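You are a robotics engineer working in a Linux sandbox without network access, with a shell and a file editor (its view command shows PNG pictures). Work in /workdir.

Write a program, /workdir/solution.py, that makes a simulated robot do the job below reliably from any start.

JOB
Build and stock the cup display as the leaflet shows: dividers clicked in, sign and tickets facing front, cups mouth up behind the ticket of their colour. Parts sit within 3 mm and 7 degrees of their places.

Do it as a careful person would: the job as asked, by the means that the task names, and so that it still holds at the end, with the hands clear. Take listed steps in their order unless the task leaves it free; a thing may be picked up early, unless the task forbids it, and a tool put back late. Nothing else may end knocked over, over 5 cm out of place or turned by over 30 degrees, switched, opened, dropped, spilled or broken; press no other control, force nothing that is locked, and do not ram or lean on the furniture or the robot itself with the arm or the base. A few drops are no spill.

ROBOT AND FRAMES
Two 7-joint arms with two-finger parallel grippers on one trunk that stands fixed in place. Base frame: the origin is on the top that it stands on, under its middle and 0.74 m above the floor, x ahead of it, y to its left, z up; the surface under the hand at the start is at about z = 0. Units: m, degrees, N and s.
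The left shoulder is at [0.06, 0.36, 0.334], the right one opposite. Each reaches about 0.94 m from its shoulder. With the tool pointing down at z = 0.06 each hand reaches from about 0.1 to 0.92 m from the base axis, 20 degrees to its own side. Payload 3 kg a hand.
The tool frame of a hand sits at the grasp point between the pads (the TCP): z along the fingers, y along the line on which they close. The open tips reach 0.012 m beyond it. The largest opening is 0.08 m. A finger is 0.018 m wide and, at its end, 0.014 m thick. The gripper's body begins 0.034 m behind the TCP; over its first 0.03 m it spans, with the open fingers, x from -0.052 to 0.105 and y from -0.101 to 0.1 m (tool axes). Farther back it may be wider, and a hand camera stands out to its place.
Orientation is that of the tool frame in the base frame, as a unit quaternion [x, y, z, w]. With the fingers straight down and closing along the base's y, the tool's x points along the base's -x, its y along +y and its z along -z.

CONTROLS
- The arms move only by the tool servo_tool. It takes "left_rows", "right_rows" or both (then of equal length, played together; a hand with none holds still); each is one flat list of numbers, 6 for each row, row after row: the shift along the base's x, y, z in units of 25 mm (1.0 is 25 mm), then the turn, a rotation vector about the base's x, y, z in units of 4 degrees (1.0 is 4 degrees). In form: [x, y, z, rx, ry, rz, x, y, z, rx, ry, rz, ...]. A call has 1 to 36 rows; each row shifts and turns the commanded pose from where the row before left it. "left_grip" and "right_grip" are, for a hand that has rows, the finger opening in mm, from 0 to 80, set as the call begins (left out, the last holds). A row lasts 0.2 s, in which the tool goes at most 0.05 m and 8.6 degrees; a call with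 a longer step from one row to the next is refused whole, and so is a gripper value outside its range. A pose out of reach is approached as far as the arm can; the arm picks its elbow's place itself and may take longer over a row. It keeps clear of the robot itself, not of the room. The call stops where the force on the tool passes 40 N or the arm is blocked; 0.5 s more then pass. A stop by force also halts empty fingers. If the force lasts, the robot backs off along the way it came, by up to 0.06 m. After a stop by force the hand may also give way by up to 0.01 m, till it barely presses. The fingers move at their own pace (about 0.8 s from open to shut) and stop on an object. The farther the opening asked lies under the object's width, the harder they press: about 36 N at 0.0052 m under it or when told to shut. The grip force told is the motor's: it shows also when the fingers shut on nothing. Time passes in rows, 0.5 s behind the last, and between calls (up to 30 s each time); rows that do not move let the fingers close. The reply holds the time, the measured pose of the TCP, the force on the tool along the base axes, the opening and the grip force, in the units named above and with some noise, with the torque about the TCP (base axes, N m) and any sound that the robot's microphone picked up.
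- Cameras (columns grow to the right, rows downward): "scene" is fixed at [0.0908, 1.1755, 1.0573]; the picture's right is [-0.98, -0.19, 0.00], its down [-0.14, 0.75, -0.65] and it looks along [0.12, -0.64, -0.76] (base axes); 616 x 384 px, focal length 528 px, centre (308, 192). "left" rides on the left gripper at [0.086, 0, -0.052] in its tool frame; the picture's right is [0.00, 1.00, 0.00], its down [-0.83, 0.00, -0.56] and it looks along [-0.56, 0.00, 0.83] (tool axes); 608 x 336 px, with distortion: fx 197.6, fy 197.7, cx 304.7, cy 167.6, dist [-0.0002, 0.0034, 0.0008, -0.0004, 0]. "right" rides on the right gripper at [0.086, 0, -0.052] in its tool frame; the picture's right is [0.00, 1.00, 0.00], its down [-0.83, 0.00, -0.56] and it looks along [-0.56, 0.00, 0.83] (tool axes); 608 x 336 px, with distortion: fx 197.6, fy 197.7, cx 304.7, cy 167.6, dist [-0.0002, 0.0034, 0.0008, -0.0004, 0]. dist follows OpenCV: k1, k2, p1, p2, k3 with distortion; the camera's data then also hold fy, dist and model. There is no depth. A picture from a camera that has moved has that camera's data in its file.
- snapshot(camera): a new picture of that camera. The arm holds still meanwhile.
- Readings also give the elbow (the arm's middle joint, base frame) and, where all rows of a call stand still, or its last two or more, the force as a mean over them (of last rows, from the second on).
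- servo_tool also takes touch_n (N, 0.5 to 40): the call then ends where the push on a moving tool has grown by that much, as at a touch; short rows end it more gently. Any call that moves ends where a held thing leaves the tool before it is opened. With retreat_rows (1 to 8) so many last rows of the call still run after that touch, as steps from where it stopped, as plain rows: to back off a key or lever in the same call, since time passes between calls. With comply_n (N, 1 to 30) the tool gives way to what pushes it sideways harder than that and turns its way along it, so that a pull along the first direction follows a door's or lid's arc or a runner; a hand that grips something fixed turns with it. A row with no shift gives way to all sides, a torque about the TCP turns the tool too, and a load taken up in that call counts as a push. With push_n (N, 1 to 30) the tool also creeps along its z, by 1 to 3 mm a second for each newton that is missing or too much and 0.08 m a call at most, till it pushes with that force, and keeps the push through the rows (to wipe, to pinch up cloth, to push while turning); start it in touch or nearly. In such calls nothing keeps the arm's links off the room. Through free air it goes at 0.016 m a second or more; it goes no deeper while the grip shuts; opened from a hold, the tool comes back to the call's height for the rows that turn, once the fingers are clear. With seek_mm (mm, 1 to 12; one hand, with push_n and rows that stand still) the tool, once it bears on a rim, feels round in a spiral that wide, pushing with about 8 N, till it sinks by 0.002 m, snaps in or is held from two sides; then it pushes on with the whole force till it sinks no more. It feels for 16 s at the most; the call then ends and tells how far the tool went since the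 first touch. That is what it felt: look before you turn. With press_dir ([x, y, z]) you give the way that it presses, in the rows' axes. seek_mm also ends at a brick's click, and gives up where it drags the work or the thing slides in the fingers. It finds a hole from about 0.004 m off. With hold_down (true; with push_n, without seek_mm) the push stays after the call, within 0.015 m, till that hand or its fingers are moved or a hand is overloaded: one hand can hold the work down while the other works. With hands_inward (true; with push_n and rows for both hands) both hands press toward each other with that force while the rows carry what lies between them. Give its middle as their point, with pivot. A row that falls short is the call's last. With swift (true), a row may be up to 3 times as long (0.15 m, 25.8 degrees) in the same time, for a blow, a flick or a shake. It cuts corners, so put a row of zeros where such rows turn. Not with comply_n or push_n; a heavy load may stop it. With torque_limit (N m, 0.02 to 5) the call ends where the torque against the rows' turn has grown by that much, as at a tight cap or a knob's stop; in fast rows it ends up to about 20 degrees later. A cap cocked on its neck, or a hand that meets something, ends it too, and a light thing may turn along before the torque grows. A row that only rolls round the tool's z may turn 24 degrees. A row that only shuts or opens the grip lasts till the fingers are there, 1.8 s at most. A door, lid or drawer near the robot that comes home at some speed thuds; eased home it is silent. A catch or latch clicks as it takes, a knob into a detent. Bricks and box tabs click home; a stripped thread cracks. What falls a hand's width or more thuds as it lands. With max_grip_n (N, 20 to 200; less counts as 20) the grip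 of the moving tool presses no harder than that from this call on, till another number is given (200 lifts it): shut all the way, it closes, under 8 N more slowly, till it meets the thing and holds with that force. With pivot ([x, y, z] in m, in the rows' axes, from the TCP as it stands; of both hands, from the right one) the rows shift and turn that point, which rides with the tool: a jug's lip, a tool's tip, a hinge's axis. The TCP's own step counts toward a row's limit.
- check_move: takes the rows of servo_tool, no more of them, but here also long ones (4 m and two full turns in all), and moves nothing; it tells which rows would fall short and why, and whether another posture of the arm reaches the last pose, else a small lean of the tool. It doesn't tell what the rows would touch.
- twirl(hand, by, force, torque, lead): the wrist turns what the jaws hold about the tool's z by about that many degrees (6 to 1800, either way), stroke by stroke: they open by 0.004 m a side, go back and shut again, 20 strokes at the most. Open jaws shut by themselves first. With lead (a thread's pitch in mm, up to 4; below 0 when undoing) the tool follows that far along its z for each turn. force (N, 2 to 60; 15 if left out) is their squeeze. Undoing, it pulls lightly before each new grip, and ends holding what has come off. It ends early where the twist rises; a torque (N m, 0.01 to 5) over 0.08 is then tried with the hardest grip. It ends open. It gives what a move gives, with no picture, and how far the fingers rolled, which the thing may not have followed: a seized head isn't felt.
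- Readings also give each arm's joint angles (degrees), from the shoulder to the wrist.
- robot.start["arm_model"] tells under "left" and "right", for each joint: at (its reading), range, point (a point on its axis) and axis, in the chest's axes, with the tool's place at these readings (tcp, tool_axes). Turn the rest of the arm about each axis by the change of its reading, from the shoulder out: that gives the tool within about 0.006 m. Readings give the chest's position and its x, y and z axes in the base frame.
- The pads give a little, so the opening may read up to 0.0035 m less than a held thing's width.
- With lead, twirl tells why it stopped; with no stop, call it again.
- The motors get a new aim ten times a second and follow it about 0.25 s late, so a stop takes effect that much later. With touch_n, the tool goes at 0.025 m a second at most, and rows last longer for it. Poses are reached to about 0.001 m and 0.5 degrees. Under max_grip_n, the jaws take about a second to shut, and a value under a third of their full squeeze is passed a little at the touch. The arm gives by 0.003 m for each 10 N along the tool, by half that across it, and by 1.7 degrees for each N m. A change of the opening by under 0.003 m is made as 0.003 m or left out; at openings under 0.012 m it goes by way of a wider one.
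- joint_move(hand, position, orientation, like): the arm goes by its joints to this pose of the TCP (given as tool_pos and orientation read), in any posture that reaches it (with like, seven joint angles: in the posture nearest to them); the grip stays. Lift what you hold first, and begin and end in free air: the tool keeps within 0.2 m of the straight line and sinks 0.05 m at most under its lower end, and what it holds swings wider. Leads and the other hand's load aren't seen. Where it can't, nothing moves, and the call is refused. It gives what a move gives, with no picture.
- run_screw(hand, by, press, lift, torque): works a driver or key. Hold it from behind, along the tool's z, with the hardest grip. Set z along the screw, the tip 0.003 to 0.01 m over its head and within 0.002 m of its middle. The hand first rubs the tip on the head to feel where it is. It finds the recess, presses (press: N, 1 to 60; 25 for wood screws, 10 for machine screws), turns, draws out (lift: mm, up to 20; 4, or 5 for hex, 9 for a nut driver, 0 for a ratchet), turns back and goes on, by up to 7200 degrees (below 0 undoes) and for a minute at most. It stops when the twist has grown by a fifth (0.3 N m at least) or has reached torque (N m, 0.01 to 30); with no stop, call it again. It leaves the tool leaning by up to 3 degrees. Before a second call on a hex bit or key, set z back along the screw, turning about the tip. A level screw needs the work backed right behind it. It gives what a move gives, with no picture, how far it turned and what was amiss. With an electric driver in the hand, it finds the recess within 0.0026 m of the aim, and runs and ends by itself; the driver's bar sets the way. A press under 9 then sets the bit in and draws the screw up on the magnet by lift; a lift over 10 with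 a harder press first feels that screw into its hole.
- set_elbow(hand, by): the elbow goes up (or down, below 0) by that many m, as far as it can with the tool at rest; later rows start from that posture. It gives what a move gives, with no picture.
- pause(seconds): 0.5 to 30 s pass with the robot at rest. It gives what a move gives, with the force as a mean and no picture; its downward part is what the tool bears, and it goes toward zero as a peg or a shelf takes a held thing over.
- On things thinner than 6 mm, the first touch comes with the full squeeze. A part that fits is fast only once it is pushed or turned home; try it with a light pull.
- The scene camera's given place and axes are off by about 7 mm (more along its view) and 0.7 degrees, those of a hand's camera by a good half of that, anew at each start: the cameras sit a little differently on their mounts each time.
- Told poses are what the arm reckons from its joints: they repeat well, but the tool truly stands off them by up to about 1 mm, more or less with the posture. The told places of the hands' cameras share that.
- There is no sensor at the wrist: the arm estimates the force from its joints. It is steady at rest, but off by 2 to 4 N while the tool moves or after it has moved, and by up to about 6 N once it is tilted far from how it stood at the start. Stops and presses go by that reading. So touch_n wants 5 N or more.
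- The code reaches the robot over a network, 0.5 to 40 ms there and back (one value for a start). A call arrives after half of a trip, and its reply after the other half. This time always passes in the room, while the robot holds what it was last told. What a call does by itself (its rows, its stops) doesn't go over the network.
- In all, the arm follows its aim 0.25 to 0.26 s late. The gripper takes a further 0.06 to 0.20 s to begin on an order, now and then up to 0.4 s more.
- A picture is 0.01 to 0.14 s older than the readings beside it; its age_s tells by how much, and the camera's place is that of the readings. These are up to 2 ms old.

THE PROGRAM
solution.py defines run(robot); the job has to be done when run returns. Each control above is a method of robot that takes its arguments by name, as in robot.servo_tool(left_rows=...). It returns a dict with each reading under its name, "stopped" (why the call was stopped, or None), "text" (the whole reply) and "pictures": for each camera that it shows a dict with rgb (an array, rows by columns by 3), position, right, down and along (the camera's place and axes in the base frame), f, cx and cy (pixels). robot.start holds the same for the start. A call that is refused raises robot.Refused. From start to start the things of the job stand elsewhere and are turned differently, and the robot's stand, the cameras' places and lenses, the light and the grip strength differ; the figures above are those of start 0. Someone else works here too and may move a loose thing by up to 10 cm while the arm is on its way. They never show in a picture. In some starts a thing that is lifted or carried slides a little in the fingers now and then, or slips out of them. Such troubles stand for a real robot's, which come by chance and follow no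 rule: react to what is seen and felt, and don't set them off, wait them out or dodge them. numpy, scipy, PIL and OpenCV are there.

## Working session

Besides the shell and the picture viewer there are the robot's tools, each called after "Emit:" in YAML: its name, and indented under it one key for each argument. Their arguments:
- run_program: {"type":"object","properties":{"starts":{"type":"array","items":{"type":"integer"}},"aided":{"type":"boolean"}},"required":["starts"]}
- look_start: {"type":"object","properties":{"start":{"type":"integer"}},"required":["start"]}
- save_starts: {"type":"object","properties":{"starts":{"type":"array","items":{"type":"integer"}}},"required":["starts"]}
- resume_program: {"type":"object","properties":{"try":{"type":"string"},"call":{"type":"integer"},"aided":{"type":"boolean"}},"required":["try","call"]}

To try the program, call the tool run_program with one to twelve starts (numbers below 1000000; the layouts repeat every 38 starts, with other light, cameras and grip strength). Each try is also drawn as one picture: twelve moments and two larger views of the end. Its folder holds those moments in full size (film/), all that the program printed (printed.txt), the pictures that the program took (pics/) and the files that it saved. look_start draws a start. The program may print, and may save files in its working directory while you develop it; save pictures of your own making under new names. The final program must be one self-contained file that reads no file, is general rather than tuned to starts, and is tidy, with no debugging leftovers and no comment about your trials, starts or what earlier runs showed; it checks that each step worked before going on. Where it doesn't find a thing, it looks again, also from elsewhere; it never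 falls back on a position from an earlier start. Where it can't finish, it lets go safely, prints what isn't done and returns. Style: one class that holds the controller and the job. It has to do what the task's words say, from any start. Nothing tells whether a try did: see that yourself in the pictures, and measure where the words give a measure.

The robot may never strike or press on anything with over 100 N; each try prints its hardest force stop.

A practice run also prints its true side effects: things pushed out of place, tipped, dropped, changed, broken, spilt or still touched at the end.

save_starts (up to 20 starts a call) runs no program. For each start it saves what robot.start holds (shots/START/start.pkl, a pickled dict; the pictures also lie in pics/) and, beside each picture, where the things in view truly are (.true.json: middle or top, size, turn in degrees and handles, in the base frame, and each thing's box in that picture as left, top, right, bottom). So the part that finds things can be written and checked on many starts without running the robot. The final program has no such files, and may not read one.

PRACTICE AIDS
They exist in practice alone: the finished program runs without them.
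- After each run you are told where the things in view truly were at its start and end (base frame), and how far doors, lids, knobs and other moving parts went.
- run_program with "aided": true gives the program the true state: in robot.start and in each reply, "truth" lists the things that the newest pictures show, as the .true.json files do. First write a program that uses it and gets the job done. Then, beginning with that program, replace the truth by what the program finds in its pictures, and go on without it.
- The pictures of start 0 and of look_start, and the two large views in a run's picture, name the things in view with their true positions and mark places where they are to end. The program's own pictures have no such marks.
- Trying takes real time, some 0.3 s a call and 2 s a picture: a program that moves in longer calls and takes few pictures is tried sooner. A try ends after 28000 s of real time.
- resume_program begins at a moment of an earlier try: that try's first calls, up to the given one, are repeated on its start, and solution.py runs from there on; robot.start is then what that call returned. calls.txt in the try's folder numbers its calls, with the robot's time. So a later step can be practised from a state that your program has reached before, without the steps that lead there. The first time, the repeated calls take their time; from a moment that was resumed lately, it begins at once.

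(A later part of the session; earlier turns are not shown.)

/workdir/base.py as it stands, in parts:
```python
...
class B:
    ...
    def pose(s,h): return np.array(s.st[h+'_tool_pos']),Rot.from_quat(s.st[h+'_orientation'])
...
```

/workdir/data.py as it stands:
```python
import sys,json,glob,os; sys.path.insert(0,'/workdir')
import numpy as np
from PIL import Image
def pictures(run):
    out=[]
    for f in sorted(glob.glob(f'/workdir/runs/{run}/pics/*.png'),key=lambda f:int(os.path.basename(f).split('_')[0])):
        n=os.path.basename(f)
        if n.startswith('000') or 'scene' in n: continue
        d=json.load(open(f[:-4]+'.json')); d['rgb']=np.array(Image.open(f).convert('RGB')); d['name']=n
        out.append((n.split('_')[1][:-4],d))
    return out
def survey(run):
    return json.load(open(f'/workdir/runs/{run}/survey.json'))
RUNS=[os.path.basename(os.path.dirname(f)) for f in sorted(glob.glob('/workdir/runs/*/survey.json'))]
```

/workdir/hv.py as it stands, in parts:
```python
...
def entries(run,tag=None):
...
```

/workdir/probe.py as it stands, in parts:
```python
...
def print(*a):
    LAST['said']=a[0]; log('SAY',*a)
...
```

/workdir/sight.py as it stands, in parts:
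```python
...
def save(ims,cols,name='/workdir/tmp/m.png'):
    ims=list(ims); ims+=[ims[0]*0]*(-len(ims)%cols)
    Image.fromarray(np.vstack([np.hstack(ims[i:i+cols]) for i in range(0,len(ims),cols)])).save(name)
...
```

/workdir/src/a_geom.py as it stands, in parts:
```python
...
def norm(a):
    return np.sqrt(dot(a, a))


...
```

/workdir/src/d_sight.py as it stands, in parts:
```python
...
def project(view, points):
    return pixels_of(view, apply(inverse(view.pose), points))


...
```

```bash
cd /workdir; cat lg.sh; cat hv.py | head -80; cat sight.py | head -60; W=110 ./lg.sh 055_start5 055_start7 055_start14 | head -120
```

```text
#!/bin/bash
for d in "$@"; do echo "== $d"; grep -E "SLIP|SWEEP|TRAY|CRASH|BAD|truth|^end|^\[|SAY|^  ! .*(push|thud)|missing \[.+\]" runs/$d/log.txt | grep -v "SAY.*slipped\|thud" | sed 's/ None//; s/  */ /g; s/\. / /g; s/\.\]/]/g; s/SAY Setback://' | cut -c1-${W:-110}; done
from sight import *
import json
def entries(run,tag=None):
    M=json.load(open(f'/workdir/runs/{run}/meta.json')); P=list(pictures(run))
    P=P[-len(M):] if len(P)>len(M) and all(m['h']==h for m,(h,_) in zip(M,P[-len(M):])) else P
    out=[]
    for m,(h,d) in zip(M,P):
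        if tag and m['tag'] not in tag: continue
        assert h==m['h']
        tool=np.array(m['tool']) if 'tool' in m else told(d)@inverse(CAMERA); mount=inverse(tool)@np.array(m['pose'])
        v=view_of(h,d,tool,mount,m['opening'],hand_spheres(m['opening'])); v.rgb=d['rgb']; v.name=d['name']; v.m=m; v.d=d; v.mount=mount
        v.truth=[thing(k,np.array(p),c) for k,c,p,r in m['truth']]
        v.things=[thing(k,np.array(p),c) for k,c,p,r in m['things']]
        for t,r in zip(v.things,m['things']): t.place=r[3]
        out.append(v)
    return out
from data import *
from solution import *
import solution as S
def told(d): return frame(d['position'],Rotation.from_matrix(np.array([d[n] for n in ('right','down','along')]).T).as_matrix())
def views_of(run,mounts=None):
    mounts=mounts or {h:CAMERA for h in HANDS}
    V=[]
    for h,d in pictures(run):
        v=view_of(h,d,told(d)@inverse(CAMERA),mounts[h],.08,hand_spheres(.08)); v.rgb=d['rgb']; v.name=d['name']; V.append(v)
    return V
def overlay(v,sets,sc=2,crop=None,gain=1.5):
    im=cv2.resize(np.clip(v.rgb*gain,0,255).astype(np.uint8),None,fx=sc,fy=sc,interpolation=cv2.INTER_CUBIC); allp=[]
    for e,pose in sets:
        m=match(v,e,pose,.002)
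        if not m: continue
        p=project(v,apply(pose,m.points)); allp.append(p)
        for q,n,w,o in zip(p,m.normals,m.weight,m.offset):
            t=n[::-1]*(1,-1)*.7; f=lambda a:tuple(np.round(((a+.5)*sc-.5)*16).astype(int))
            cv2.line(im,f(q-t),f(q+t),(0,255,0) if w>.4 and abs(o)<1.3 else (255,0,255),1,cv2.LINE_AA,4)
    if crop:
        c=np.vstack(allp).mean(0) if allp else np.array([304,168]); c=np.clip(c,np.array(crop)/2,np.array([608,336])-np.array(crop)/2)
        x,y=((c-np.array(crop)/2)*sc).astype(int); im=im[y:y+crop[1]*sc,x:x+crop[0]*sc]
    return im[::-1,::-1]
def save(ims,cols,name='/workdir/tmp/m.png'):
    ims=list(ims); ims+=[ims[0]*0]*(-len(ims)%cols)
    Image.fromarray(np.vstack([np.hstack(ims[i:i+cols]) for i in range(0,len(ims),cols)])).save(name)
import pickle
def cal(run):
    V=views_of(run); calibrated(V); e=looks('tray').edges
    c=candidates(V,e,(.1,-.6),(.6,.8),np.arange(-20,21,2),1); M,tray=calibrated(V,fitted(V,e,c[0][1])); return V,M,tray
def line_offsets(samples):
    "samples: (view, edges, pose); mean outward offset in mm of each model line"
    acc={}
    for v,e,p in samples:
        m=match(v,e,p,.003)
        if not m: continue
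        err,own,_=misfit(m,p); E=e[m.seen]
        for r,er,o,w in zip(E,err,own,m.weight):
            t=r[TANGENT]; key=tuple(((r[POINT]-t*dot(r[POINT],t))*1000).round(0)+0.)+tuple(np.abs(t).round(0))
            acc.setdefault(key,[]).append(np.r_[er,w,o[:3]])
    for k,a in sorted(acc.items()):
        a=np.array(a)
        if len(a)>20: print([int(x) for x in k],len(a),'w%.2f'%a[:,1].mean(),mm(robust_step(a[:,2:],a[:,0],a[:,1]/len(a)*30,np.full(3,.003**-2),np.zeros(3),1.)))
== 055_start5
[90s 146r] divider [290.9 299.7] r w4 lean0 at[25,0,14] op20 to [302 25.2] side1 c0.9
[170s 237r] divider [271.7 358.6] r w4 lean0 at[25,0,14] op20 to [301.9 95.2] side1 c0.6
[227s 320r] divider [288.5 467.6] l w4 lean24 at[-25,0,14] op20 to [301.9 165.2] side-1 c2.7
[292s 405r] divider [253.4 405.7] r w4 lean0 at[15,0,21] op20 to [301.8 235.2] side1 c3.3
[357s 486r] cup red [ 349.7 -139.5] r w3 lean8 at[-6,25,22] op13 to [266.8 200.2] side0 c0.8
 SLIP cup lift [ 349.4 -139.6 78.8]
 truth cup red [ 347 -132 30] (-90.0, 0) off 80.1 now 0.5
[412s 549r] cup red [ 440.9 -257.8] r w3 lean8 at[-6,25,22] op13 to [266.8 200.2] side0 c0.9
[445s 590r] cup yellow [ 345.2 -268.9] r w3 lean8 at[25,6,22] op13 to [266.9 130.2] side0 c1.0
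 SLIP cup lift [ 344.4 -269.8 110.3]
 truth cup yellow [ 345 -269 30] (-47.0, 0) off 136.7 now 0.8
[475s 621r] cup yellow [456.5 -14.9] r w3 lean8 at[-6,25,22] op13 to [266.9 130.2] side0 c0.7
[506s 660r] cup green [ 523 -125.8] l w3 lean8 at[-6,25,22] op13 to [267 60.2] side0 c0.9
[540s 711r] cup red [ 346.2 -132.3] l w3 lean8 at[-18,18,22] op13 to [336.8 200.3] side0 c1.0
 SLIP cup carry [358.6 -87.5 114.1]
 truth cup red [ 362 -119 25] (-161.0, 82) off 68.8 now 68.8
 missing ['cup']
[641s 835r] cup yellow [ 344.2 -269.5] l w3 lean8 at[-6,25,22] op13 to [336.9 130.3] side0 c0.9
[680s 890r] cup green [349.5 -51.5] l w3 lean8 at[-6,25,22] op13 to [337 60.3] side0 c0.5
 SLIP cup carry [337.1 11.2 110.7]
 truth cup red [ 362 -119 25] (-161.0, 82) off 203.1 now 203.1
 truth cup green [353 -23 25] (-155.0, 82) off 120.1 now 120.1
 missing ['cup']
 no way to bring a cup to its place.
 truth cup red [ 362 -119 25] (-161.0, 82) off 203.1 now 203.1
 truth cup green [353 -23 25] (-155.0, 82) off 120.1 now 120.1
 missing ['cup']
 no way to bring a cup to its place.
 truth cup red [ 362 -119 25] (-161.0, 82) off 203.1 now 203.1
 truth cup green [353 -23 25] (-155.0, 82) off 120.1 now 120.1
 missing ['cup']
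 no way to bring a cup to its place.
 truth cup red [ 362 -119 25] (-161.0, 82) off 203.1 now 203.1
 truth cup green [353 -23 25] (-155.0, 82) off 120.1 now 120.1
 missing ['cup']
 no way to bring a cup to its place.
 truth cup red [ 362 -119 25] (-161.0, 82) off 203.1 now 203.1
 truth cup green [353 -23 25] (-155.0, 82) off 120.1 now 120.1
 missing ['cup']
 no way to bring a cup to its place.
 truth cup red [ 362 -119 25] (-161.0, 82) off 203.1 now 203.1
 truth cup green [353 -23 25] (-155.0, 82) off 120.1 now 120.1
 missing ['cup']
 no way to bring a cup to its place.
 truth cup red [ 362 -119 25] (-161.0, 82) off 203.1 now 203.1
 truth cup green [353 -23 25] (-155.0, 82) off 120.1 now 120.1
 missing ['cup']
 no way to bring a cup to its place.
SAY Not done: stop, stop, stop, red ticket, yellow ticket, green ticket, red cup, green cup, sign.
end 1418.9 1720 placed 8
== 055_start7
[88s 162r] divider [245.3 315.9] r w4 lean0 at[25,0,14] op20 to [302.1 -75.2] side1 c1.4
[168s 256r] divider [306.4 262.1] r w4 lean0 at[25,0,14] op20 to [302 -5.2] side1 c0.8
 truth divider [302 -5 30] (-90.0, 0) off 70.2 now 1.1
[261s 381r] divider [302.5 -5.9] l w4 lean0 at[25,0,14] op20 to [302 -5.2] side1 c0.9
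[320s 449r] divider [221.3 194.6] r w4 lean0 at[25,0,14] op20 to [302 64.8] side1 c0.8
[377s 526r] divider [228 375.5] r w4 lean12 at[-15,0,14] op20 to [302 134.8] side-1 c2.7
 truth divider [232 407 4] (70.0, 96) off 350.2 now 0.6
[432s 591r] divider [231.5 406.8] r w46 lean90 at[30,-10,0] op60 -> w4 lean12 at[-40,0,14] op62 to [302 134.8]
[529s 712r] cup red [ 324.5 -230.6] l w3 lean8 at[-6,25,22] op13 to [267 99.8] side0 c0.9
 SLIP cup carry [ 327.9 -186 114.6]
 truth cup red [ 331 -179 30] (-94.0, 0) off 57.6 now 0.2
[588s 784r] cup red [ 543.8 -241.9] r w3 lean8 at[-6,25,22] op13 to [267 99.8] side0 c0.9
[617s 824r] cup yellow [ 433.3 -335.4] l w3 lean8 at[-6,25,22] op13 to [267 29.8] side0 c0.9
 SLIP cup carry [ 363.4 -186.9 128.9]
 truth cup yellow [ 402 -182 25] (-89.0, 82) off 63.3 now 63.3
 missing ['cup']
[720s 962r] cup yellow [ 477.6 -124.6] l w3 lean8 at[-6,25,22] op13 to [267 29.8] side0 c0.8
[757s 1012r] cup green [ 440.5 -242.5] l w3 lean8 at[-6,25,22] op13 to [267.1 -40.2] side0 c0.5
 SLIP cup lift [ 440.3 -242.7 84.6]
 truth cup yellow [ 401 -169 24] (-83.0, 83) off 53.7 now 53.7
 truth cup green [ 442 -220 30] (-97.0, 0) off 118.3 now 0.2
 missing ['cup']
[874s 1157r] cup green [ 441.9 -220.1] l w3 lean8 at[-6,25,22] op13 to [267.1 -40.2] side0 c0.9
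 the left hand missed a cup.
 truth cup yellow [ 401 -169 24] (-83.0, 83) off 53.5 now 53.5
 truth cup green [ 374 -260 30] (-99.0, 0) off 78.4 now 0.5
 missing ['cup']
[996s 1300r] cup green [ 373.7 -260.4] l w3 lean8 at[-6,25,22] op13 to [267.1 -40.2] side0 c0.8
 SLIP cup lift [ 373.3 -260.4 92.6]
 truth cup yellow [ 401 -169 24] (-83.0, 83) off 53.8 now 53.8
 truth cup green [ 376 -258 30] (-100.0, 0) off 90.6 now 0.2
 missing ['cup']
CRASH Traceback (most recent call last):
SystemExit: ['stopped', 'text', 'taken', 'truth', 'pictures']
end 1107.4 1433 placed 6
== 055_start14
[86s 146r] divider [277.6 311.1] r w4 lean0 at[25,0,14] op20 to [301.9 24.9] side1 c1.0
[166s 238r] divider [348.2 459.8] l w4 lean12 at[25,0,14] op20 to [301.9 94.9] side1 c1.8
[222s 312r] divider [317.1 376.5] r w4 lean0 at[25,0,14] op20 to [301.9 164.9] side1 c1.0
[286s 392r] divider [310.4 417.3] l w4 lean24 at[25,0,14] op20 to [302 234.9] side1 c2.1
[342s 458r] cup red [ 349.7 -139.8] r w3 lean8 at[25,-6,22] op13 to [267 199.9] side0 c0.9
 SLIP cup lift [ 349.5 -140.1 99.1]
 truth cup red [ 350 -140 30] (-90.0, 0) off 88.2 now 0.6
 truth cup green [262 -42 30] (-42.0, 0) off 88.3 now 0.2
[374s 492r] cup red [ 451 -254] r w3 lean8 at[-6,25,22] op13 to [267 199.9] side0 c0.7
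[404s 526r] cup yellow [ 335.1 -249.8] r w3 lean8 at[25,6,22] op13 to [266.9 129.9] side0 c1.0
 SLIP cup lift [ 334.9 -250.6 81.9]
 truth cup yellow [ 335 -250 30] (-92.0, 0) off 110.6 now 0.1
[434s 559r] cup yellow [474.7 -35.4] r w3 lean8 at[-6,25,22] op13 to [266.9 129.9] side0 c0.6
[465s 597r] cup green [262.2 -42 ] r w3 lean8 at[-6,25,22] op13 to [266.9 59.9] side0 c0.5
[494s 636r] cup red [ 349.1 -140.3] r w3 lean8 at[-6,25,22] op13 to [337 199.9] side0 c1.0
 SLIP cup carry [381.2 -90.7 114.8]
 truth cup red [ 414 -112 24] (-94.0, 83) off 58.3 now 58.3
 missing ['cup']
[582s 744r] cup yellow [ 335 -249.8] l w3 lean8 at[-6,25,22] op13 to [336.9 129.9] side0 c0.9
[620s 796r] cup green [ 450 -157.4] l w3 lean8 at[-6,25,22] op13 to [336.9 59.9] side0 c0.5
 the left hand missed a cup.
 truth cup red [ 413 -112 24] (-95.0, 83) off 59.6 now 59.6
 missing ['cup']
[711s 904r] cup green [ 450.5 -157.9] r w3 lean8 at[-6,25,22] op13 to [336.9 59.9] side0 c0.9
 the right hand missed a cup.
 truth cup red [ 413 -112 24] (-95.0, 83) off 59.4 now 59.4
 missing ['cup']
[804s 1010r] cup green [ 450.4 -157.8] r w3 lean8 at[-6,25,22] op13 to [336.9 59.9] side0 c0.6
 the right hand missed a cup.
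 truth cup red [ 413 -111 24] (-95.0, 83) off 59.9 now 59.9
 missing ['cup']
[897s 1116r] cup green [ 450.1 -157.6] l w3 lean8 at[-18,18,22] op13 to [336.9 59.9] side0 c0.9
```

```bash
cd /workdir; cat > lc.py <<'E'
from hv import *
import sys
R=['055_start5','055_start7','055_start14','055_start19','055_start22']
def lying(v): return [t for t in v.truth if t.kind=='cup' and t.pose[2,2]<.7]
if __name__=='__main__':
    ims=[]
    for r in R:
        V=entries(r,['recover']); n=0
        for v in V:
            for t in lying(v):
                p=project(v,t.pose[None,:3,3])[0]; d=norm(v.pose[:3,3]-t.pose[:3,3])
                if 60<p[0]<550 and 50<p[1]<280 and n<5 and v.free[int(p[1]),int(p[0])] and np.random.rand()<.3:
                    x,y=int(p[0]),int(p[1]); im=cv2.resize(np.clip(v.rgb[y-45:y+45,x-55:x+55]*1.4,0,255).astype(np.uint8),None,fx=2.5,fy=2.5,interpolation=cv2.INTER_CUBIC)
                    ims.append(im[::-1,::-1]); n+=1
        print(r,len(V),n,[ (t.colour,t.pose[:3,:4].round(3).tolist()) for t in lying(V[-1])])
    save(ims,5)
E
python lc.py; cat probe.py | head -70
```

```text
SEEN={}; LIMIT=2500
_look=CupDisplay.look
def look(s,h):
    class R:
        def __getattr__(_,n): return getattr(robot,n)
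        def snapshot(_,camera):
            r=robot.snapshot(camera=camera); LAST['keys']=list(r); s.truth=truth_things(truth_of(r))
            for t in truth_of(r): SEEN[(t['name'],tuple(t['centre']))]=t
            return r
    robot,s.robot=s.robot,R()
    try: v=_look(s,h)
    finally: s.robot=robot
    META.append(dict(h=h,opening=v.opening,pose=v.pose.tolist(),tool=v.tool.tolist(),tag=getattr(s,'tag',''),load=s.load[h] and (s.load[h].item.kind,s.load[h].item.colour,s.load[h].pose.tolist()),
                     things=[(t.kind,t.colour,t.pose.tolist(),bool(t.place)) for t in s.things],truth=[(t.kind,t.colour,t.pose.tolist(),t.raw) for t in s.truth]))
    return v
META=[]; LAST={}
def print(*a):
    LAST['said']=a[0]; log('SAY',*a)
def dump():
    import json; json.dump(META,open('meta.json','w'))
def nearest(seen,item,pos):
    c=[t for t in seen if t.kind==item.kind and t.colour==item.colour]
    return min(c,key=lambda t:norm(t.pose[:3,3]-pos),default=None)
def err(seen,item,P=None):
    P=item.pose if P is None else P; t=nearest(seen,item,P[:3,3])
    if not t or norm(t.pose[:3,3]-P[:3,3])>.03: return None,'?'
    d=P[:3,:3].T@(t.pose[:3,3]-P[:3,3]); return norm(d),f"{mm(d).tolist()} y{(yaw_of(t.pose)-yaw_of(P)+90)%180-90 if item.kind!='cup' else 0:.0f} t{t.raw[1]}".replace(', ',',')
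def wrap(name,after,before=None):
    old=getattr(CupDisplay,name)
    def f(s,*a,**k):
        s.tag=name; b=before and before(s,*a); r=old(s,*a,**k); s.result,s.before=r,b; after(s,*a); return r
    setattr(CupDisplay,name,f)
_support=support
def support(*a):
    LAST['share']=r=_support(*a); return r
def after_survey(s):
    T=truth_things(SEEN.values()); E=[err(T,t) for t in s.things if t.kind in KIT]
    log('SURVEY tray',mm(s.tray.pose[:2,3]),'%.2f'%yaw_of(s.tray.pose),'missing',s.missing(),'maxerr',mm(max([e for e,_ in E if e is not None] or [0])),'unmatched',sum(e is None for e,_ in E),'fixtures',len(s.fixtures),'lying',sum(t.kind=='divider' and not upright(t) for t in s.things),f"{s.now['time_s']:.0f}s {_time.time()-T0:.0f}r")
def after_again(s,h,item): log('  seen',item.kind,err(s.truth,item)[1],'share %.2f'%LAST['share'][0])
def after_placed(s,h,item):
    if item.kind in('divider','stop'): s.look(h)
    e,t=err(s.truth,item,s.before); log('  placed',item.kind,t,'fit',mm((inverse(s.before)@item.pose)[:3,3]),'share %.2f'%LAST['share'][0],s.result,'BAD' if e and e>.0027 else ''); dump()
CupDisplay.look=look
wrap('survey',after_survey); wrap('look_again',after_again); wrap('check_placed',after_placed,lambda s,h,item:item.pose)
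_rec=CupDisplay.recover
def recover(s):
    log(f"  RECOVER {s.now['time_s']:.0f}s",LAST.get('said'),(s.now['stopped'] or '')[:90],[(h[0],mm(s.tool(h)[:3,3]),mm(s.opening(h))) for h in HANDS if s.tool(h)[2,3]<.4]); s.tag='recover'; SEEN.clear(); old=list(s.things)
    try: _rec(s)
    finally: dump()
    for t in truth_things(SEEN.values()):
        e=min((norm(o.pose[:3,3]-t.pose[:3,3]) for o in old if o.kind==t.kind),default=1)
        if e>.004: log('    truth',t.kind,t.colour,mm(t.pose[:3,3]),t.raw,'off',mm(e),'now',mm(min((norm(o.pose[:3,3]-t.pose[:3,3]) for o in s.things if o.kind==t.kind),default=1)))
    log('    missing',s.missing())
CupDisplay.recover=recover
def after_review(s):
    T=truth_things(SEEN.values()); log('REVIEW',[(p.kind[0],err(T,p.item,p.pose)[1]) for p in s.places if p.item and (err(T,p.item,p.pose)[0] or 0)>.002],'open',len(s.open_places('cup')),'seen',sum(err(T,p.item,p.pose)[0] is not None for p in s.places if p.item)); dump()
wrap('review_cups',after_review,lambda s:SEEN.clear())
_feel=CupDisplay.feel
def feel(s,h,goal):
    c,s.ctx=getattr(s,'ctx',None),None; s.quiet=[]
    try: r=_feel(s,h,goal)
    finally: q,s.quiet,s.ctx=s.quiet,None,c
    if c:
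        end,side=c; L=s.load[h]; log('    feel',r,mm(slot_offsets(L.item.kind,side,inverse(end)@s.tool(h)@L.pose)),q)
    else: log('    feel',r,'left',mm(s.tool(h)[2,3]-goal[2,3]),q)
    return r
CupDisplay.feel=feel
_servo=CupDisplay.servo
def servo(s,h,*poses,**k):
    z=s.tool(h)[2,3]; sn=s.snapped; r=_servo(s,h,*poses,**k); heard=[e for e in extra(s) if 'heard' in e]Traceback (most recent call last):
  File "/workdir/lc.py", line 16, in <module>
    save(ims,5)
    ~~~~^^^^^^^
  File "/workdir/sight.py", line 25, in save
    ims=list(ims); ims+=[ims[0]*0]*(-len(ims)%cols)
                         ~~~^^^
IndexError: list index out of range
```

View /workdir/tmp/m.png

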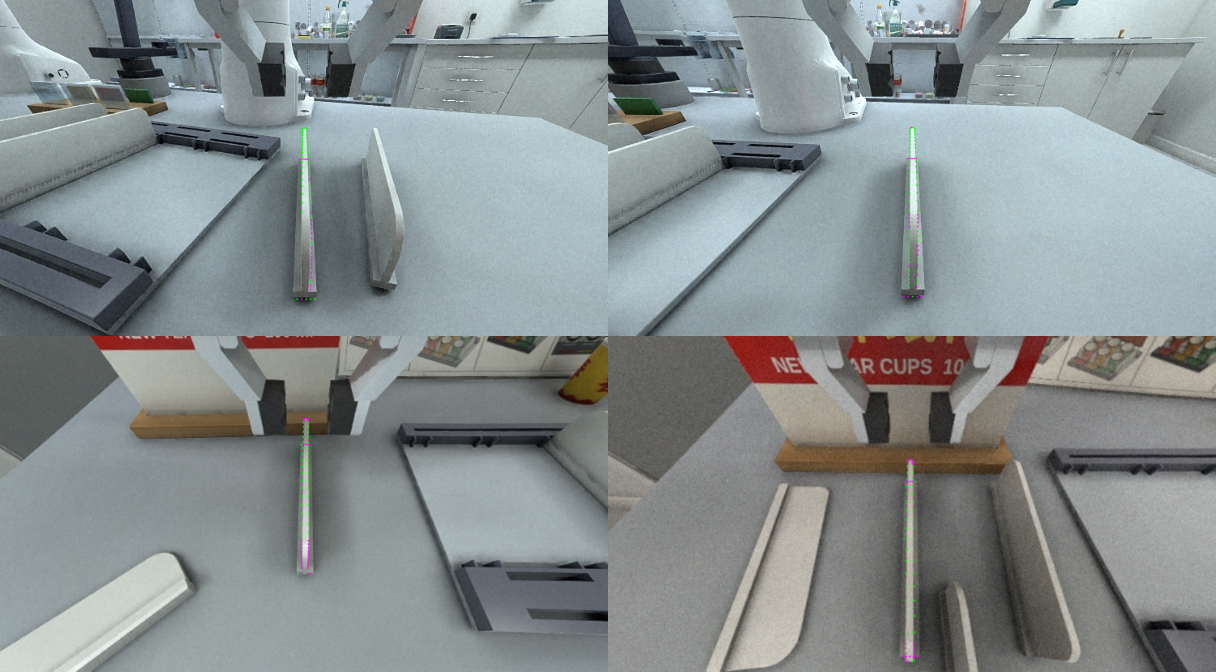

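```bash
cd /workdir; grep -n "def truth_things" -A32 dev.py; python - <<'E'
from hv import *
V=entries('055_start5',['recover'])
print(len(V))
for m in V[-1].m['truth']:
    if m[0]=='cup': print(m[1],np.round(m[2],3)[:3].tolist(),m[3])
E
ls runs/055_start5 | head; grep -n -i "cup" runs/055_start5/printed.txt | tail -5 | cut -c1-400
```

```text
18:def truth_things(T):
19-    out=[]
20-    for t in T:
21-        n=t['name'];c=t['centre'];col=next((k for k in LANES if k in n),None); it=None
22-        if 'divider' in n: it=thing('divider',planar(c[0],c[1],t['yaw']+90,c[2])@turn('x',t['tilt']*(t['tilt']>45)))
23-        elif 'front stop' in n: it=thing('stop',planar(c[0],c[1],t['yaw']+180,c[2]))
24-        elif 'price ticket' in n: it=thing('ticket',planar(c[0],c[1],t['yaw']+180,c[2]),col)
25-        elif n=='header sign': it=thing('sign',planar(c[0],c[1],t['yaw']+180,c[2]))
26-        elif n.startswith('small') and n.endswith('cup'): it=thing('cup',planar(c[0],c[1],0,c[2]),col)
27-        if it: it.raw=(t['yaw'],t['tilt']); out.append(it)
28-    return out
29-def hdesc(h):
30-    h=SimpleNamespace(**vars(h))
31-    z=h.pose[:3,2]
32-    return f"w{h.width*1000:.0f} lean{np.degrees(np.arccos(min(1,-z[2]))):.0f} at{mm(h.pose[:3,3]).astype(int).tolist()} op{h.opening*1000:.0f}".replace(', ',',')
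33-def desc(p):
34-    if not p: return None
35-    return f"{p.item.kind} {p.item.colour or ''} {mm(p.item.pose[:2,3])} {p.hand[0]} {hdesc(p.hold)}"+(f" -> {hdesc(p.leave.hold)}" if p.meeting else '')+f" to {mm(p.leave.end[:2,3])} side{p.leave.side} c{p.cost:.1f}"
36-def camera_pose(position,azimuth,lean):
37-    return frame(position)@turn('z',azimuth)@turn('y',34-lean)@DOWN@shift(*-CAMERA[:3,3])
38-def trace():
39-    "log every low servo call"
40-    old=CupDisplay.servo
41-    def servo(s,hand,*poses,**k):
42-        r=old(s,hand,*poses,**k); c=getattr(s,'ctx',None)
43-        if c:
44-            end,side=c; L=s.load[hand]; P=inverse(end)@s.tool(hand)@L.pose
45-            log('   ',mm(slot_offsets(L.item.kind,side,P)),'rot',Rotation.from_matrix(P[:3,:3]).as_rotvec(degrees=True).round(1),'F',(end[:3,:3].T@s.now[hand+'_ft_force']).round().astype(int),'w',mm(s.opening(hand)),'seek' if 'seek_mm' in k else '',(s.now['stopped'] or '')[29:60],[e for e in extra(s) if 'heard' in e] or '')
46-        elif s.now['stopped'] or extra(s): show(s,hand,'  !')
47-        return r
48-    CupDisplay.servo=servo
49-    ins=CupDisplay.insert
50-    def insert(s,hand,end,side):
calls.txt
film
film.png
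log.txt
meta.json
pics
printed.txt
solution.py
```

```bash
cd /workdir; sed -i 's/^def lying(v).*/def lying(v): return [t for t,m in zip(v.truth,v.m["truth"]) if t.kind=="cup" and m[3][1]>45]/' lc.py; sed -i 's/print(r,len(V),n,.*/print(r,len(V),n,[(m[1],np.round(m[2],3)[:3,3].tolist(),m[3]) for m in V[-1].m["truth"] if m[0]=="cup" and m[3][1]>20])/' lc.py; python lc.py
```

```text
(no output)
```

View /workdir/tmp/m.png

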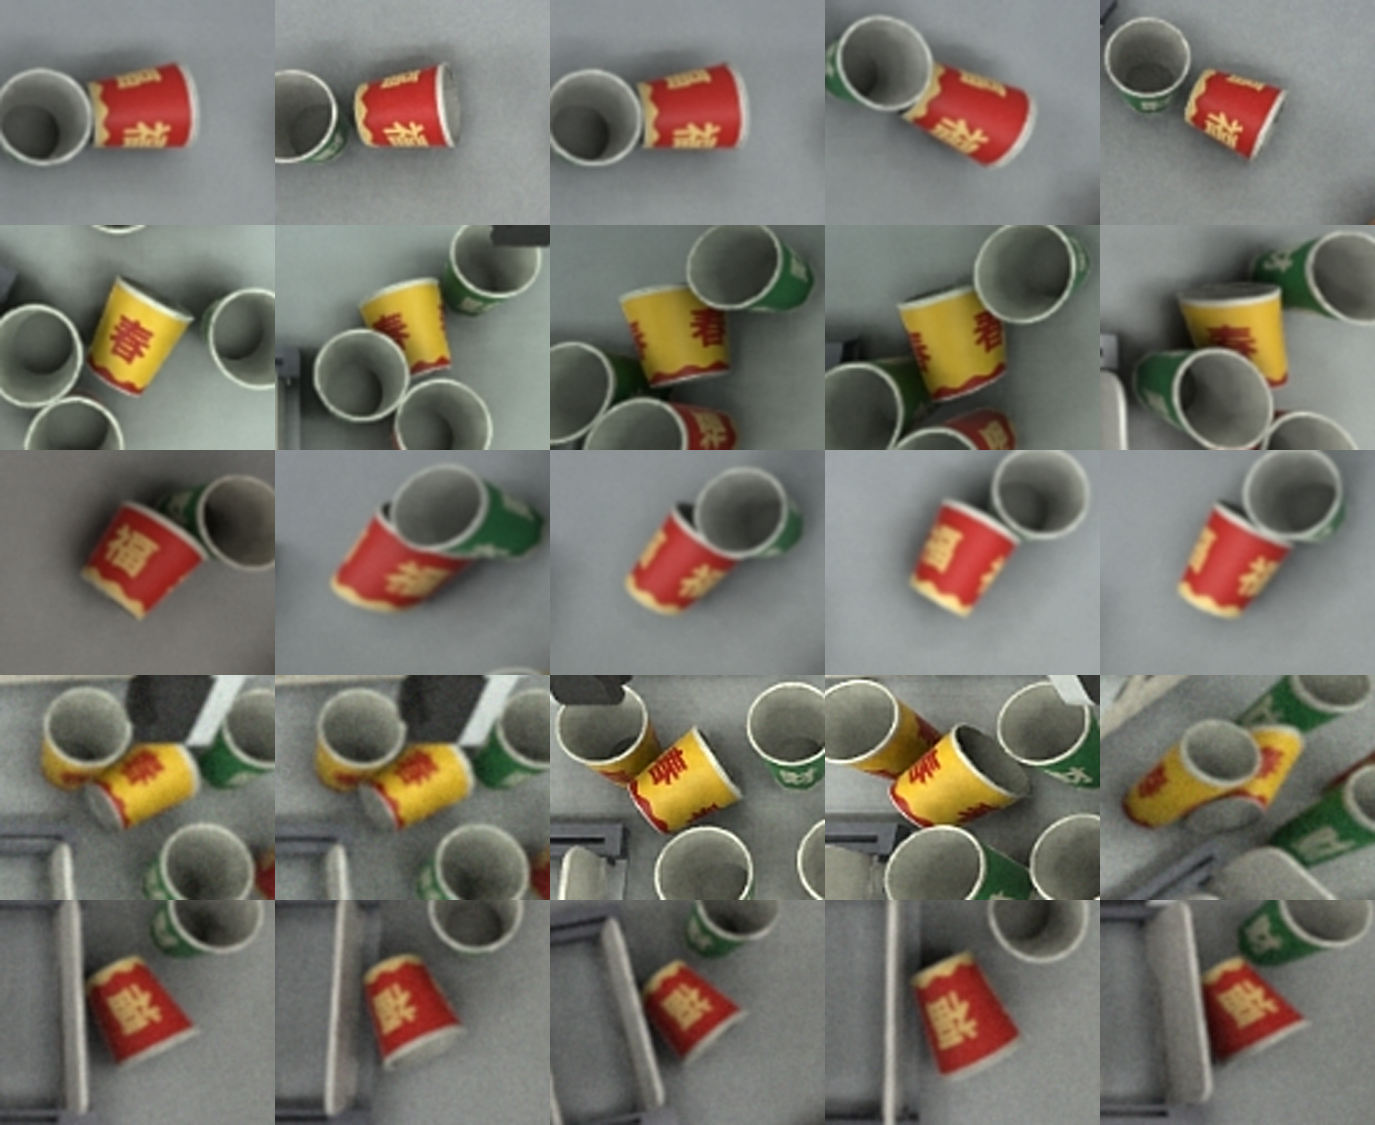

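```bash
cd /workdir; cat slips.py; sed -n 1,233p src/e_motion.py
```

```text
LIMIT=1900; RNG=None; PLAN={}; CHANCE={'divider':.3,'stop':.35,'ticket':.45,'cup':.15,'sign':.3}; MODES=['lift','lift','carry','carry','carry']; ONLY=None; COOL=1
def lose(s,h):
    L=s.load[h]; log('   SLIP',L.item.kind,PLAN.pop('mode'),mm((s.tool(h)@L.pose)[:3,3]))
    _servo(s,h,rest=3,opening=L.hold.width+4*MM); _servo(s,h,rest=2,opening=L.hold.width+10*MM)
    L.hold=copy.copy(L.hold); L.hold.width=.2; s.check_load(h)
_pick=CupDisplay.pick
def pick(s,p):
    PLAN.clear(); k=p.item.kind
    if RNG.random()<CHANCE[k] and not getattr(s,'cool',0): PLAN['mode']=RNG.choice(MODES); s.cool=COOL
    else: s.cool=max(getattr(s,'cool',0)-1,0)
    if PLAN.get('mode')=='lift':
        s.take_hold(p); s.rise(p.hand,RNG.uniform(.03,LIFT[k])); lose(s,p.hand)
    _pick(s,p)
    if PLAN.get('mode')=='edge':
        for _ in range(40):
            x,y=RNG.uniform(-.06,.06),RNG.uniform(.12,.15)
            P=s.tray.pose@planar(x,y,RNG.uniform(-40,40),.125)@shift(*-p.item.pose[:3,3])@p.item.pose
            if s.go_to(p.hand,P@p.hold.pose): lose(s,p.hand)
        PLAN.clear()
CupDisplay.pick=pick
_travel=CupDisplay.travel
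def travel(s,h,goal):
    if PLAN.get('mode')=='carry' and s.load[h]:
        way=[s.joints(h)]+s.short_route(h,goal); i=RNG.integers(len(way)-1); _travel(s,h,way[i]+RNG.uniform(.1,1)*(way[i+1]-way[i])); lose(s,h)
    _travel(s,h,goal)
CupDisplay.travel=travel
_step=CupDisplay.do_step
def do_step(s,kind):
    if not ONLY or kind in ONLY: _step(s,kind)
CupDisplay.do_step=do_step
_run=run
def run(robot):
    global RNG
    RNG=np.random.default_rng(int(abs(robot.start['left_tool_pos'][1])*1e4)+int(robot.start['pictures']['left']['f']*100)); _run(robot)

class CupDisplay:
    """The controller and the job."""

    def __init__(self, robot):
        self.robot = robot
        self.now = robot.start
        self.aim = {hand: self.tool(hand) for hand in HANDS}
        self.load = dict.fromkeys(HANDS)
        self.mounts = dict.fromkeys(HANDS, CAMERA)
        self.tray = self.rack = self.at_work = None
        self.things, self.lost, self.leads, self.places, self.shunned, self.known = [], [], [], [], [], {}
        self.snapped, self.just_looked, self.last_goal, self.berth = False, False, None, 0.0
        self.fixtures = [TABLE, *WALLS, *NOT_YET_SEEN]
        self.random = np.random.default_rng(0)

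    # ------------------------------------------------------------ readings

    def tool(self, hand):
        return frame(self.now[f"{hand}_tool_pos"], Rotation.from_quat(self.now[f"{hand}_orientation"]).as_matrix())

    def joints(self, hand):
        return np.radians(READING_SIGN * np.array(self.now[f"{hand}_joint angles"]) + READING_ZERO)

    def opening(self, hand):
        return self.now[f"{hand}_width"]

    # ------------------------------------------------------------ short straight moves

    def servo(self, hand, *poses, pace=0.03, rest=0, opening=None, **options):
        """Leads the tool through the poses at `pace` metres a row. False if it was stopped on the way."""
        rows, last = [], self.aim[hand]
        for pose in poses:
            move, spin = step_between(last, pose)
            count = int(np.ceil(max(norm(move) / pace, norm(spin) / min(8, 400 * pace), 1)))
            rows += [np.r_[move / 0.025, spin / 4] / count] * count
            last = pose
        rows += [np.zeros(6)] * rest
        if opening is not None:
            options[f"{hand}_grip"] = float(np.clip(opening / MM, 0, 80))
        for first in range(0, len(rows), 36):
            options[f"{hand}_rows"] = np.concatenate(rows[first:first + 36]).tolist()
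            self.now = self.robot.servo_tool(**options)
            self.snapped |= any(line.startswith("heard") and "snap" in line for line in self.now["text"].splitlines())
            if self.now["stopped"] or "out of reach" in self.now["text"]:
                self.berth = min(self.berth + 2 * MM * ("robot's body" in self.now["text"]), 8 * MM)
                self.aim[hand] = self.tool(hand)
                return False
        self.aim[hand] = self.tool(hand) if "push_n" in options else last
        return True

    def set_opening(self, hand, opening, **options):
        """Moves the fingers and waits for them. A small change, which they would leave out, goes by way of a wider one."""
        if 0 < opening < 0.07 and 0.5 * MM < abs(self.opening(hand) - opening) < 3.5 * MM and not self.load[hand]:
            self.set_opening(hand, opening + 8 * MM)
        self.servo(hand, rest=1, opening=opening, **options)
        for _ in range(4):
            before = self.opening(hand)
            if opening > 0 and abs(before - opening) < 1.5 * MM:
                return
            self.servo(hand, rest=1)
            if abs(self.opening(hand) - before) < 0.3 * MM:
                return

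    # ------------------------------------------------------------ keeping clear

    def solids(self, without=()):
        held = [load.item for load in self.load.values() if load]
        standing = [item for item in self.things if not any(item is other for other in (*without, *held))]
        stray_sign = [post(*spot, 0, 0.17, 0.125) for kind, spot in self.leads if kind == "sign"]
        return self.fixtures + stray_sign + [row for item in standing for row in solids_of(item)]

    def on_tool(self, hand):
        load = self.load[hand]
        spheres = hand_spheres(self.opening(hand))
        return np.vstack([spheres, part_spheres(load.item.kind, load.pose)]) if load else spheres

    def slack(self, hand, joints, on_tool, solids, margin, other_joints=None):
        """How much more room each posture has than it needs."""
        centres, radii = arm_spheres(hand, joints, on_tool)
        other = OTHER[hand]
        others, other_radii = arm_spheres(
            other, self.joints(other) if other_joints is None else other_joints, self.on_tool(other))
        low, high = centres.min((0, 1)) - 0.16, centres.max((0, 1)) + 0.16
        near = ((others[0] > low) & (others[0] < high)).all(1)
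        shoulder, forearm, riding = slice(0, 10), slice(22, 28), slice(len(LINK_SPHERES), None)
        margins = np.r_[np.full(len(LINK_SPHERES), ARM_MARGIN), np.full(len(on_tool), margin)]
        free, sizes = centres[:, 10:], radii[10:]
        return np.min([
            (solid_gaps(free, sizes, solids) - margins[10:]).min(1),
            solid_gaps(free, sizes, ROBOT_SOLIDS).min(1) - self.berth,
            sphere_gaps(centres, radii, others[0, near], other_radii[near]) - ARM_MARGIN,
            sphere_gaps(centres[:, 22:], radii[22:], centres[:, shoulder], radii[shoulder]) - ARM_MARGIN,
            sphere_gaps(centres[:, riding], radii[riding], centres[:, forearm], radii[forearm]) - ARM_MARGIN], 0)

    def posture_for(self, hand, poses, on_tool, solids, margin, other_joints=None):
        """The easiest posture at the last pose from which the tool can go straight along the poses."""
        joints = postures(hand, poses[0])
        joints = joints[(limit_gap(joints) > 0.05) & (joints[:, 3] < -0.7)]
        cost = (0.25 * joints[:, 2] ** 2 + 0.15 * joints[:, 4] ** 2 + 2 * np.exp(-limit_gap(joints) / 0.15)
                + 0.15 * np.abs(joints - self.joints(hand)) @ JOINT_LEVER)
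        order = np.argsort(cost)
        for batch in (order[:8:2], order[8::max(1, len(order) // 24)]):
            kept, price = joints[batch], cost[batch]
            for index, pose in enumerate(poses):
                if len(kept) and index:
                    kept, arrived = follow(hand, kept, pose)
                    good = arrived & (limit_gap(kept) > 0.04) & (kept[:, 3] < -0.65)
                    kept, price = kept[good], price[good]
                if len(kept):
                    slack = self.slack(hand, kept, on_tool, solids, margin, other_joints)
                    kept, price = kept[slack > 0], (price + 0.3 * np.exp(-np.abs(slack) / 0.005))[slack > 0]
            if len(kept):
                return SimpleNamespace(joints=kept[price.argmin()], cost=price.min())
        return None

    # ------------------------------------------------------------ long moves

    def route(self, hand, goal, direct=False):
        """Postures that lead to the goal through free air. A direct one is sought with the tool near the straight line."""
        start, on_tool, solids = self.joints(hand), self.on_tool(hand), self.solids() + [LOW_THINGS]
        ends = np.array([start, goal])
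        tight = np.minimum(self.slack(hand, ends, on_tool, solids, TRAVEL_MARGIN), 0) - 2 * MM

        def length(a, b):
            return np.abs(a - b) @ JOINT_LEVER

        def roomy(joints):
            needed = np.minimum((tight + 0.05 * length(joints[:, None], ends)).min(1), 0)
            return self.slack(hand, joints, on_tool, solids, TRAVEL_MARGIN) >= needed

        def advance(origin, target):
            """The last free posture on the straight way to the target."""
            way = np.linspace(origin, target, int(length(origin, target) / 0.03) + 2)
            for first in range(1, len(way), 16):
                free = roomy(way[first:first + 16])
                if not free.all():
                    return way[max(first + free.argmin() - 2, 0)]
            return target

        def grow(tree, target):
            """Extends a tree of ways toward the target and returns the new way."""
            nearest = tree[length(np.array([way[-1] for way in tree]), target).argmin()]
            end = advance(nearest[-1], target)
            if length(end, nearest[-1]) < 1e-6:
                return nearest
            middle = (nearest[-1] + end) / 2
            tree += [nearest + [middle], nearest + [middle, end]]
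            return tree[-1]

        def straightened(way):
            last = next(k for k in range(len(way) - 1, 0, -1) if k == 1 or advance(way[0], way[k]) is way[k]
                        and not (direct and detour(hand, [way[0], way[k]]) > detour(hand, way[:k + 1])))
            return [way[last]] + (straightened(way[last:]) if last < len(way) - 1 else [])

        trees = [[start]], [[goal]]
        for attempt in range(1 if direct else 0, 500):
            side = attempt % 2
            if attempt == 0:
                target = start
            elif direct and attempt < 40:
                share = self.random.uniform(0.2, 0.8)
                target = start + share * (goal - start) + self.random.normal(0, 0.1 + attempt / 100, 7)
                via = shift(self.random.uniform(0, 0.1), 0, self.random.uniform(0, 0.1))
                via[:3, 3] += (1 - share, share) @ link_frames(hand, ends)[1][:, -1]
                target = follow(hand, target, frame(via[:3, 3], tool_pose(hand, target)[:3, :3]), 8)[0][0]
            elif attempt < 7:
                rise = shift(0.02 * ((attempt - 1) // 2), 0, 0.07 * ((attempt + 1) // 2))
                target = follow(hand, ends[side], rise @ tool_pose(hand, ends[side]), 6)[0][0]
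            else:
                blend = self.random.dirichlet((0.5, 0.5, 0.5)) @ [start, goal, RAISED]
                target = blend + self.random.normal(0, min(0.2 + attempt / 150, 0.9), 7)
            way = grow(trees[side], np.clip(target, JOINT_LOW + 0.04, JOINT_HIGH - 0.04) if attempt else start)
            back = grow(trees[1 - side], way[-1])
            if length(way[-1], back[-1]) < 1e-6:
                whole = way + back[-2::-1]
                return straightened(whole[::-1] if side else whole)
        raise RuntimeError(f"no free way for the {hand} arm")

    def short_route(self, hand, goal):
        """Of several routes, the one that keeps a load nearest to the straight line, and so low over the bench."""
        start, routes = self.joints(hand), [self.route(hand, goal)]
        with contextlib.suppress(RuntimeError):
            while self.load[hand] and len(routes) < 12 and detour(hand, [start, *routes[-1]]) > 0.1 + 0.01 * len(routes):
                routes.append(self.route(hand, goal, len(routes)))
        return min(routes, key=lambda way: detour(hand, [start, *way]))

    def joint_step(self, hand, start, goal):
        """One straight move in the joints, cut in two where it would swing wide or is refused."""
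        pose = tool_pose(hand, goal)
        track = tool_track(hand, [start, goal])
        if (norm(track - np.linspace(track[0], track[-1], len(track))).max() < 0.12
                and track[:, 2].min() > min(track[0, 2], track[-1, 2]) - 0.03):
            with contextlib.suppress(self.robot.Refused):
                self.now = self.robot.joint_move(
                    hand=hand, position=pose[:3, 3].tolist(),
                    orientation=Rotation.from_matrix(pose[:3, :3]).as_quat().tolist(),
                    like=((np.degrees(goal) - READING_ZERO) * READING_SIGN).tolist())
                return self.check_arrival(hand, pose)
        if np.abs(goal - start).max() < 0.15:
            self.servo(hand, pose)
            return self.check_arrival(hand, pose)
        self.joint_step(hand, start, (start + goal) / 2)
        self.joint_step(hand, (start + goal) / 2, goal)

    def check_arrival(self, hand, pose):
        arrived = not self.now["stopped"] and norm(self.tool(hand)[:3, 3] - pose[:3, 3]) < 4 * MM
        self.aim[hand] = pose if arrived else self.tool(hand)
        if not arrived:
            self.check_load(hand)
            raise RuntimeError(f"the {hand} arm was stopped on its way")

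    def travel(self, hand, goal):
        self.last_goal = hand, tool_pose(hand, goal)
        if np.abs(goal - self.joints(hand)).max() > 0.02:
            for joints in self.short_route(hand, goal):
                self.joint_step(hand, self.joints(hand), joints)

    def park(self, hand):
        if np.abs(RAISED - self.joints(hand)).max() > 0.1:
            self.travel(hand, RAISED)

    def go_to(self, hand, pose):
        """Takes the tool to a pose in free air. False if no posture reaches it."""
        on_tool = self.on_tool(hand) if self.load[hand] else hand_spheres(0.08)
        found = self.posture_for(hand, [pose], on_tool, self.solids() + [LOW_THINGS], TRAVEL_MARGIN, RAISED)
        if found:
            self.park(OTHER[hand])
            try:
                self.travel(hand, found.joints)
            except RuntimeError:
                return False
        return bool(found)
```

```bash
cd /workdir; ls -d runs/02[4-8]*; grep -rn -i "crush\|dent\|buckl" runs/*/printed.txt runs/*/log.txt 2>/dev/null | head -5 | cut -c1-300; grep -n -i -A14 "cup" runs/026_start6/log.txt 2>/dev/null | head -50 | cut -c1-200; sed -n 1,17p dev.py; sed -n 50,90p dev.py; cat build.sh
```

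```text
runs/024_start1
runs/025_start1
runs/026_start6
runs/027_start6
runs/028_start0
106:[455s 790r] cup red [ 350. -340.] l w58 lean0 at[0,0,30] op72 to [267.   0.] side0 c1.1
107-  ! l [ 349.7 -340.4   60.9] e [-0.3 -0.4  0.9] [ 0.1  0.2 -0.1] F [-1 -1  2] w 39.6  ['heard: crack']
108:  RECOVER RuntimeError: the left hand missed a cup
109:[491s 830r] cup red [ 350. -341.] l w58 leannan at[0,0,30] op72 to [267.   0.] side0 c1.5
110:  RECOVER RuntimeError: the left hand missed a cup
111:[530s 882r] cup red [ 350. -342.] l w58 leannan at[0,0,30] op72 to [267.   0.] side0 c1.5
112:  RECOVER RuntimeError: the left hand missed a cup
113:[568s 915r] cup red [ 350. -342.] l w58 leannan at[0,0,30] op72 to [267.   0.] side0 c1.5
114:GIVE UP cup the left hand missed a cup
115-[588s 928r] sign  [462. 217.] l w4 lean0 at[70,0,60] op20 to [383. -70.] side1 c1.0
116-  held [ 0.5 -0.3 -0.1] (-90.0, 4) tilt 5 w 3.6 
117-    [ -3.7  -0.3 -20.5] rot [-0.3  4.4 -0.2] F [ 1  1 -1] w 3.6   
118-    [-3.4 -1.   3.5] rot [-0.2  4.5 -0.2] F [0 1 1] w 3.6   
119-    [-3.2 -1.2  2.9] rot [-0.1  4.5 -0.1] F [1 2 0] w 3.6   
120-    [ 1.7 -1.4  2.5] rot [-0.2  5.3 -0.2] F [-2  0 -1] w 3.6  : the force on the tool changed 
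121-    [ 2.1 -1.5  1.9] rot [ 0.1 -0.2  0. ] F [-2  1  4] w 3.6   
122-    [ 2.4 -1.5 11.9] rot [ 0.2 -0.5  0. ] F [0 1 2] w 3.6  : the force on the tool changed 
123-  placed [-1.  1.  0.] (-90.0, 2) 
124-end 626.6 961


# ======== development only
import time as _time, pickle as _pickle, traceback as _tb
np.set_printoptions(suppress=True,linewidth=200)
_LOG=None
def log(*a):
    global _LOG
    if _LOG is None: _LOG=open('log.txt','w')
    _LOG.write(' '.join(str(x) for x in a)+'\n'); _LOG.flush()
def mm(v): return (np.asarray(v)*1000).round(1)
def extra(s): return [l[:90] for l in s.now['text'].split('\n') if not l.startswith(('left_','right_','time_s','chest','left joints','right joints','stop'))]
def show(s,h,tag=''):
    d,r=step_between(s.aim[h],s.tool(h))
    log(tag,h[0],mm(s.tool(h)[:3,3]),'e',mm(d),r.round(1),'F',np.round(s.now[h+'_ft_force']).astype(int),'w',mm(s.opening(h)),(s.now['stopped'] or '')[:110],extra(s) or '')
def truth_of(reply):
    T=reply.get('truth',[]); return T['things'] if isinstance(T,dict) else T
    def insert(s,hand,end,side):
        s.ctx=(end,side)
        try: return ins(s,hand,end,side)
        finally: s.ctx=None
    CupDisplay.insert=insert
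    co=CupDisplay.carry_out
    def carry_out(s,p):
        log(f"[{s.now['time_s']:.0f}s {_time.time()-T0:.0f}r]",desc(p)); return co(s,p)
    CupDisplay.carry_out=carry_out
T0=_time.time()
def complete(things):
    "fill in the rack, the holder and cards missing from the truth"
    t=next((t for t in things if t.kind=='ticket'),None)
    if t is None: return things
    R=t.pose@shift(-{'green':1,'red':0,'yellow':-1}[t.colour]*.068,-.024); R[2,3]=0
    new=[thing('ticket',R@shift(k*.068,.024,.023),c) for c,k in (('green',1),('red',0),('yellow',-1))]+[thing('stop',R@shift(k*.068,-.024,.03)) for k in (1,0,-1)]
    keep=[]
    for t in things+new:
        if not any(o.kind==t.kind and norm(o.pose[:3,3]-t.pose[:3,3])<.006 for o in keep): keep.append(t)
    keep.append(thing('rack',R))
    for t in keep:
        if t.kind in('stop','ticket') and np.abs(apply(inverse(R),t.pose[:3,3])[:2]).tolist()<[.08,.03] and abs(apply(inverse(R),t.pose[:3,3])[1])<.03: t.stand=keep[-1]
    for t in things:
        if t.kind=='sign': H=t.pose.copy(); H[2,3]=0; keep.append(thing('holder',H)); break
    return keep
#!/bin/bash
# build.sh [extra files] -> solution.py
cd /workdir; cat src/[a-y]_*.py "$@" > solution.py
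```

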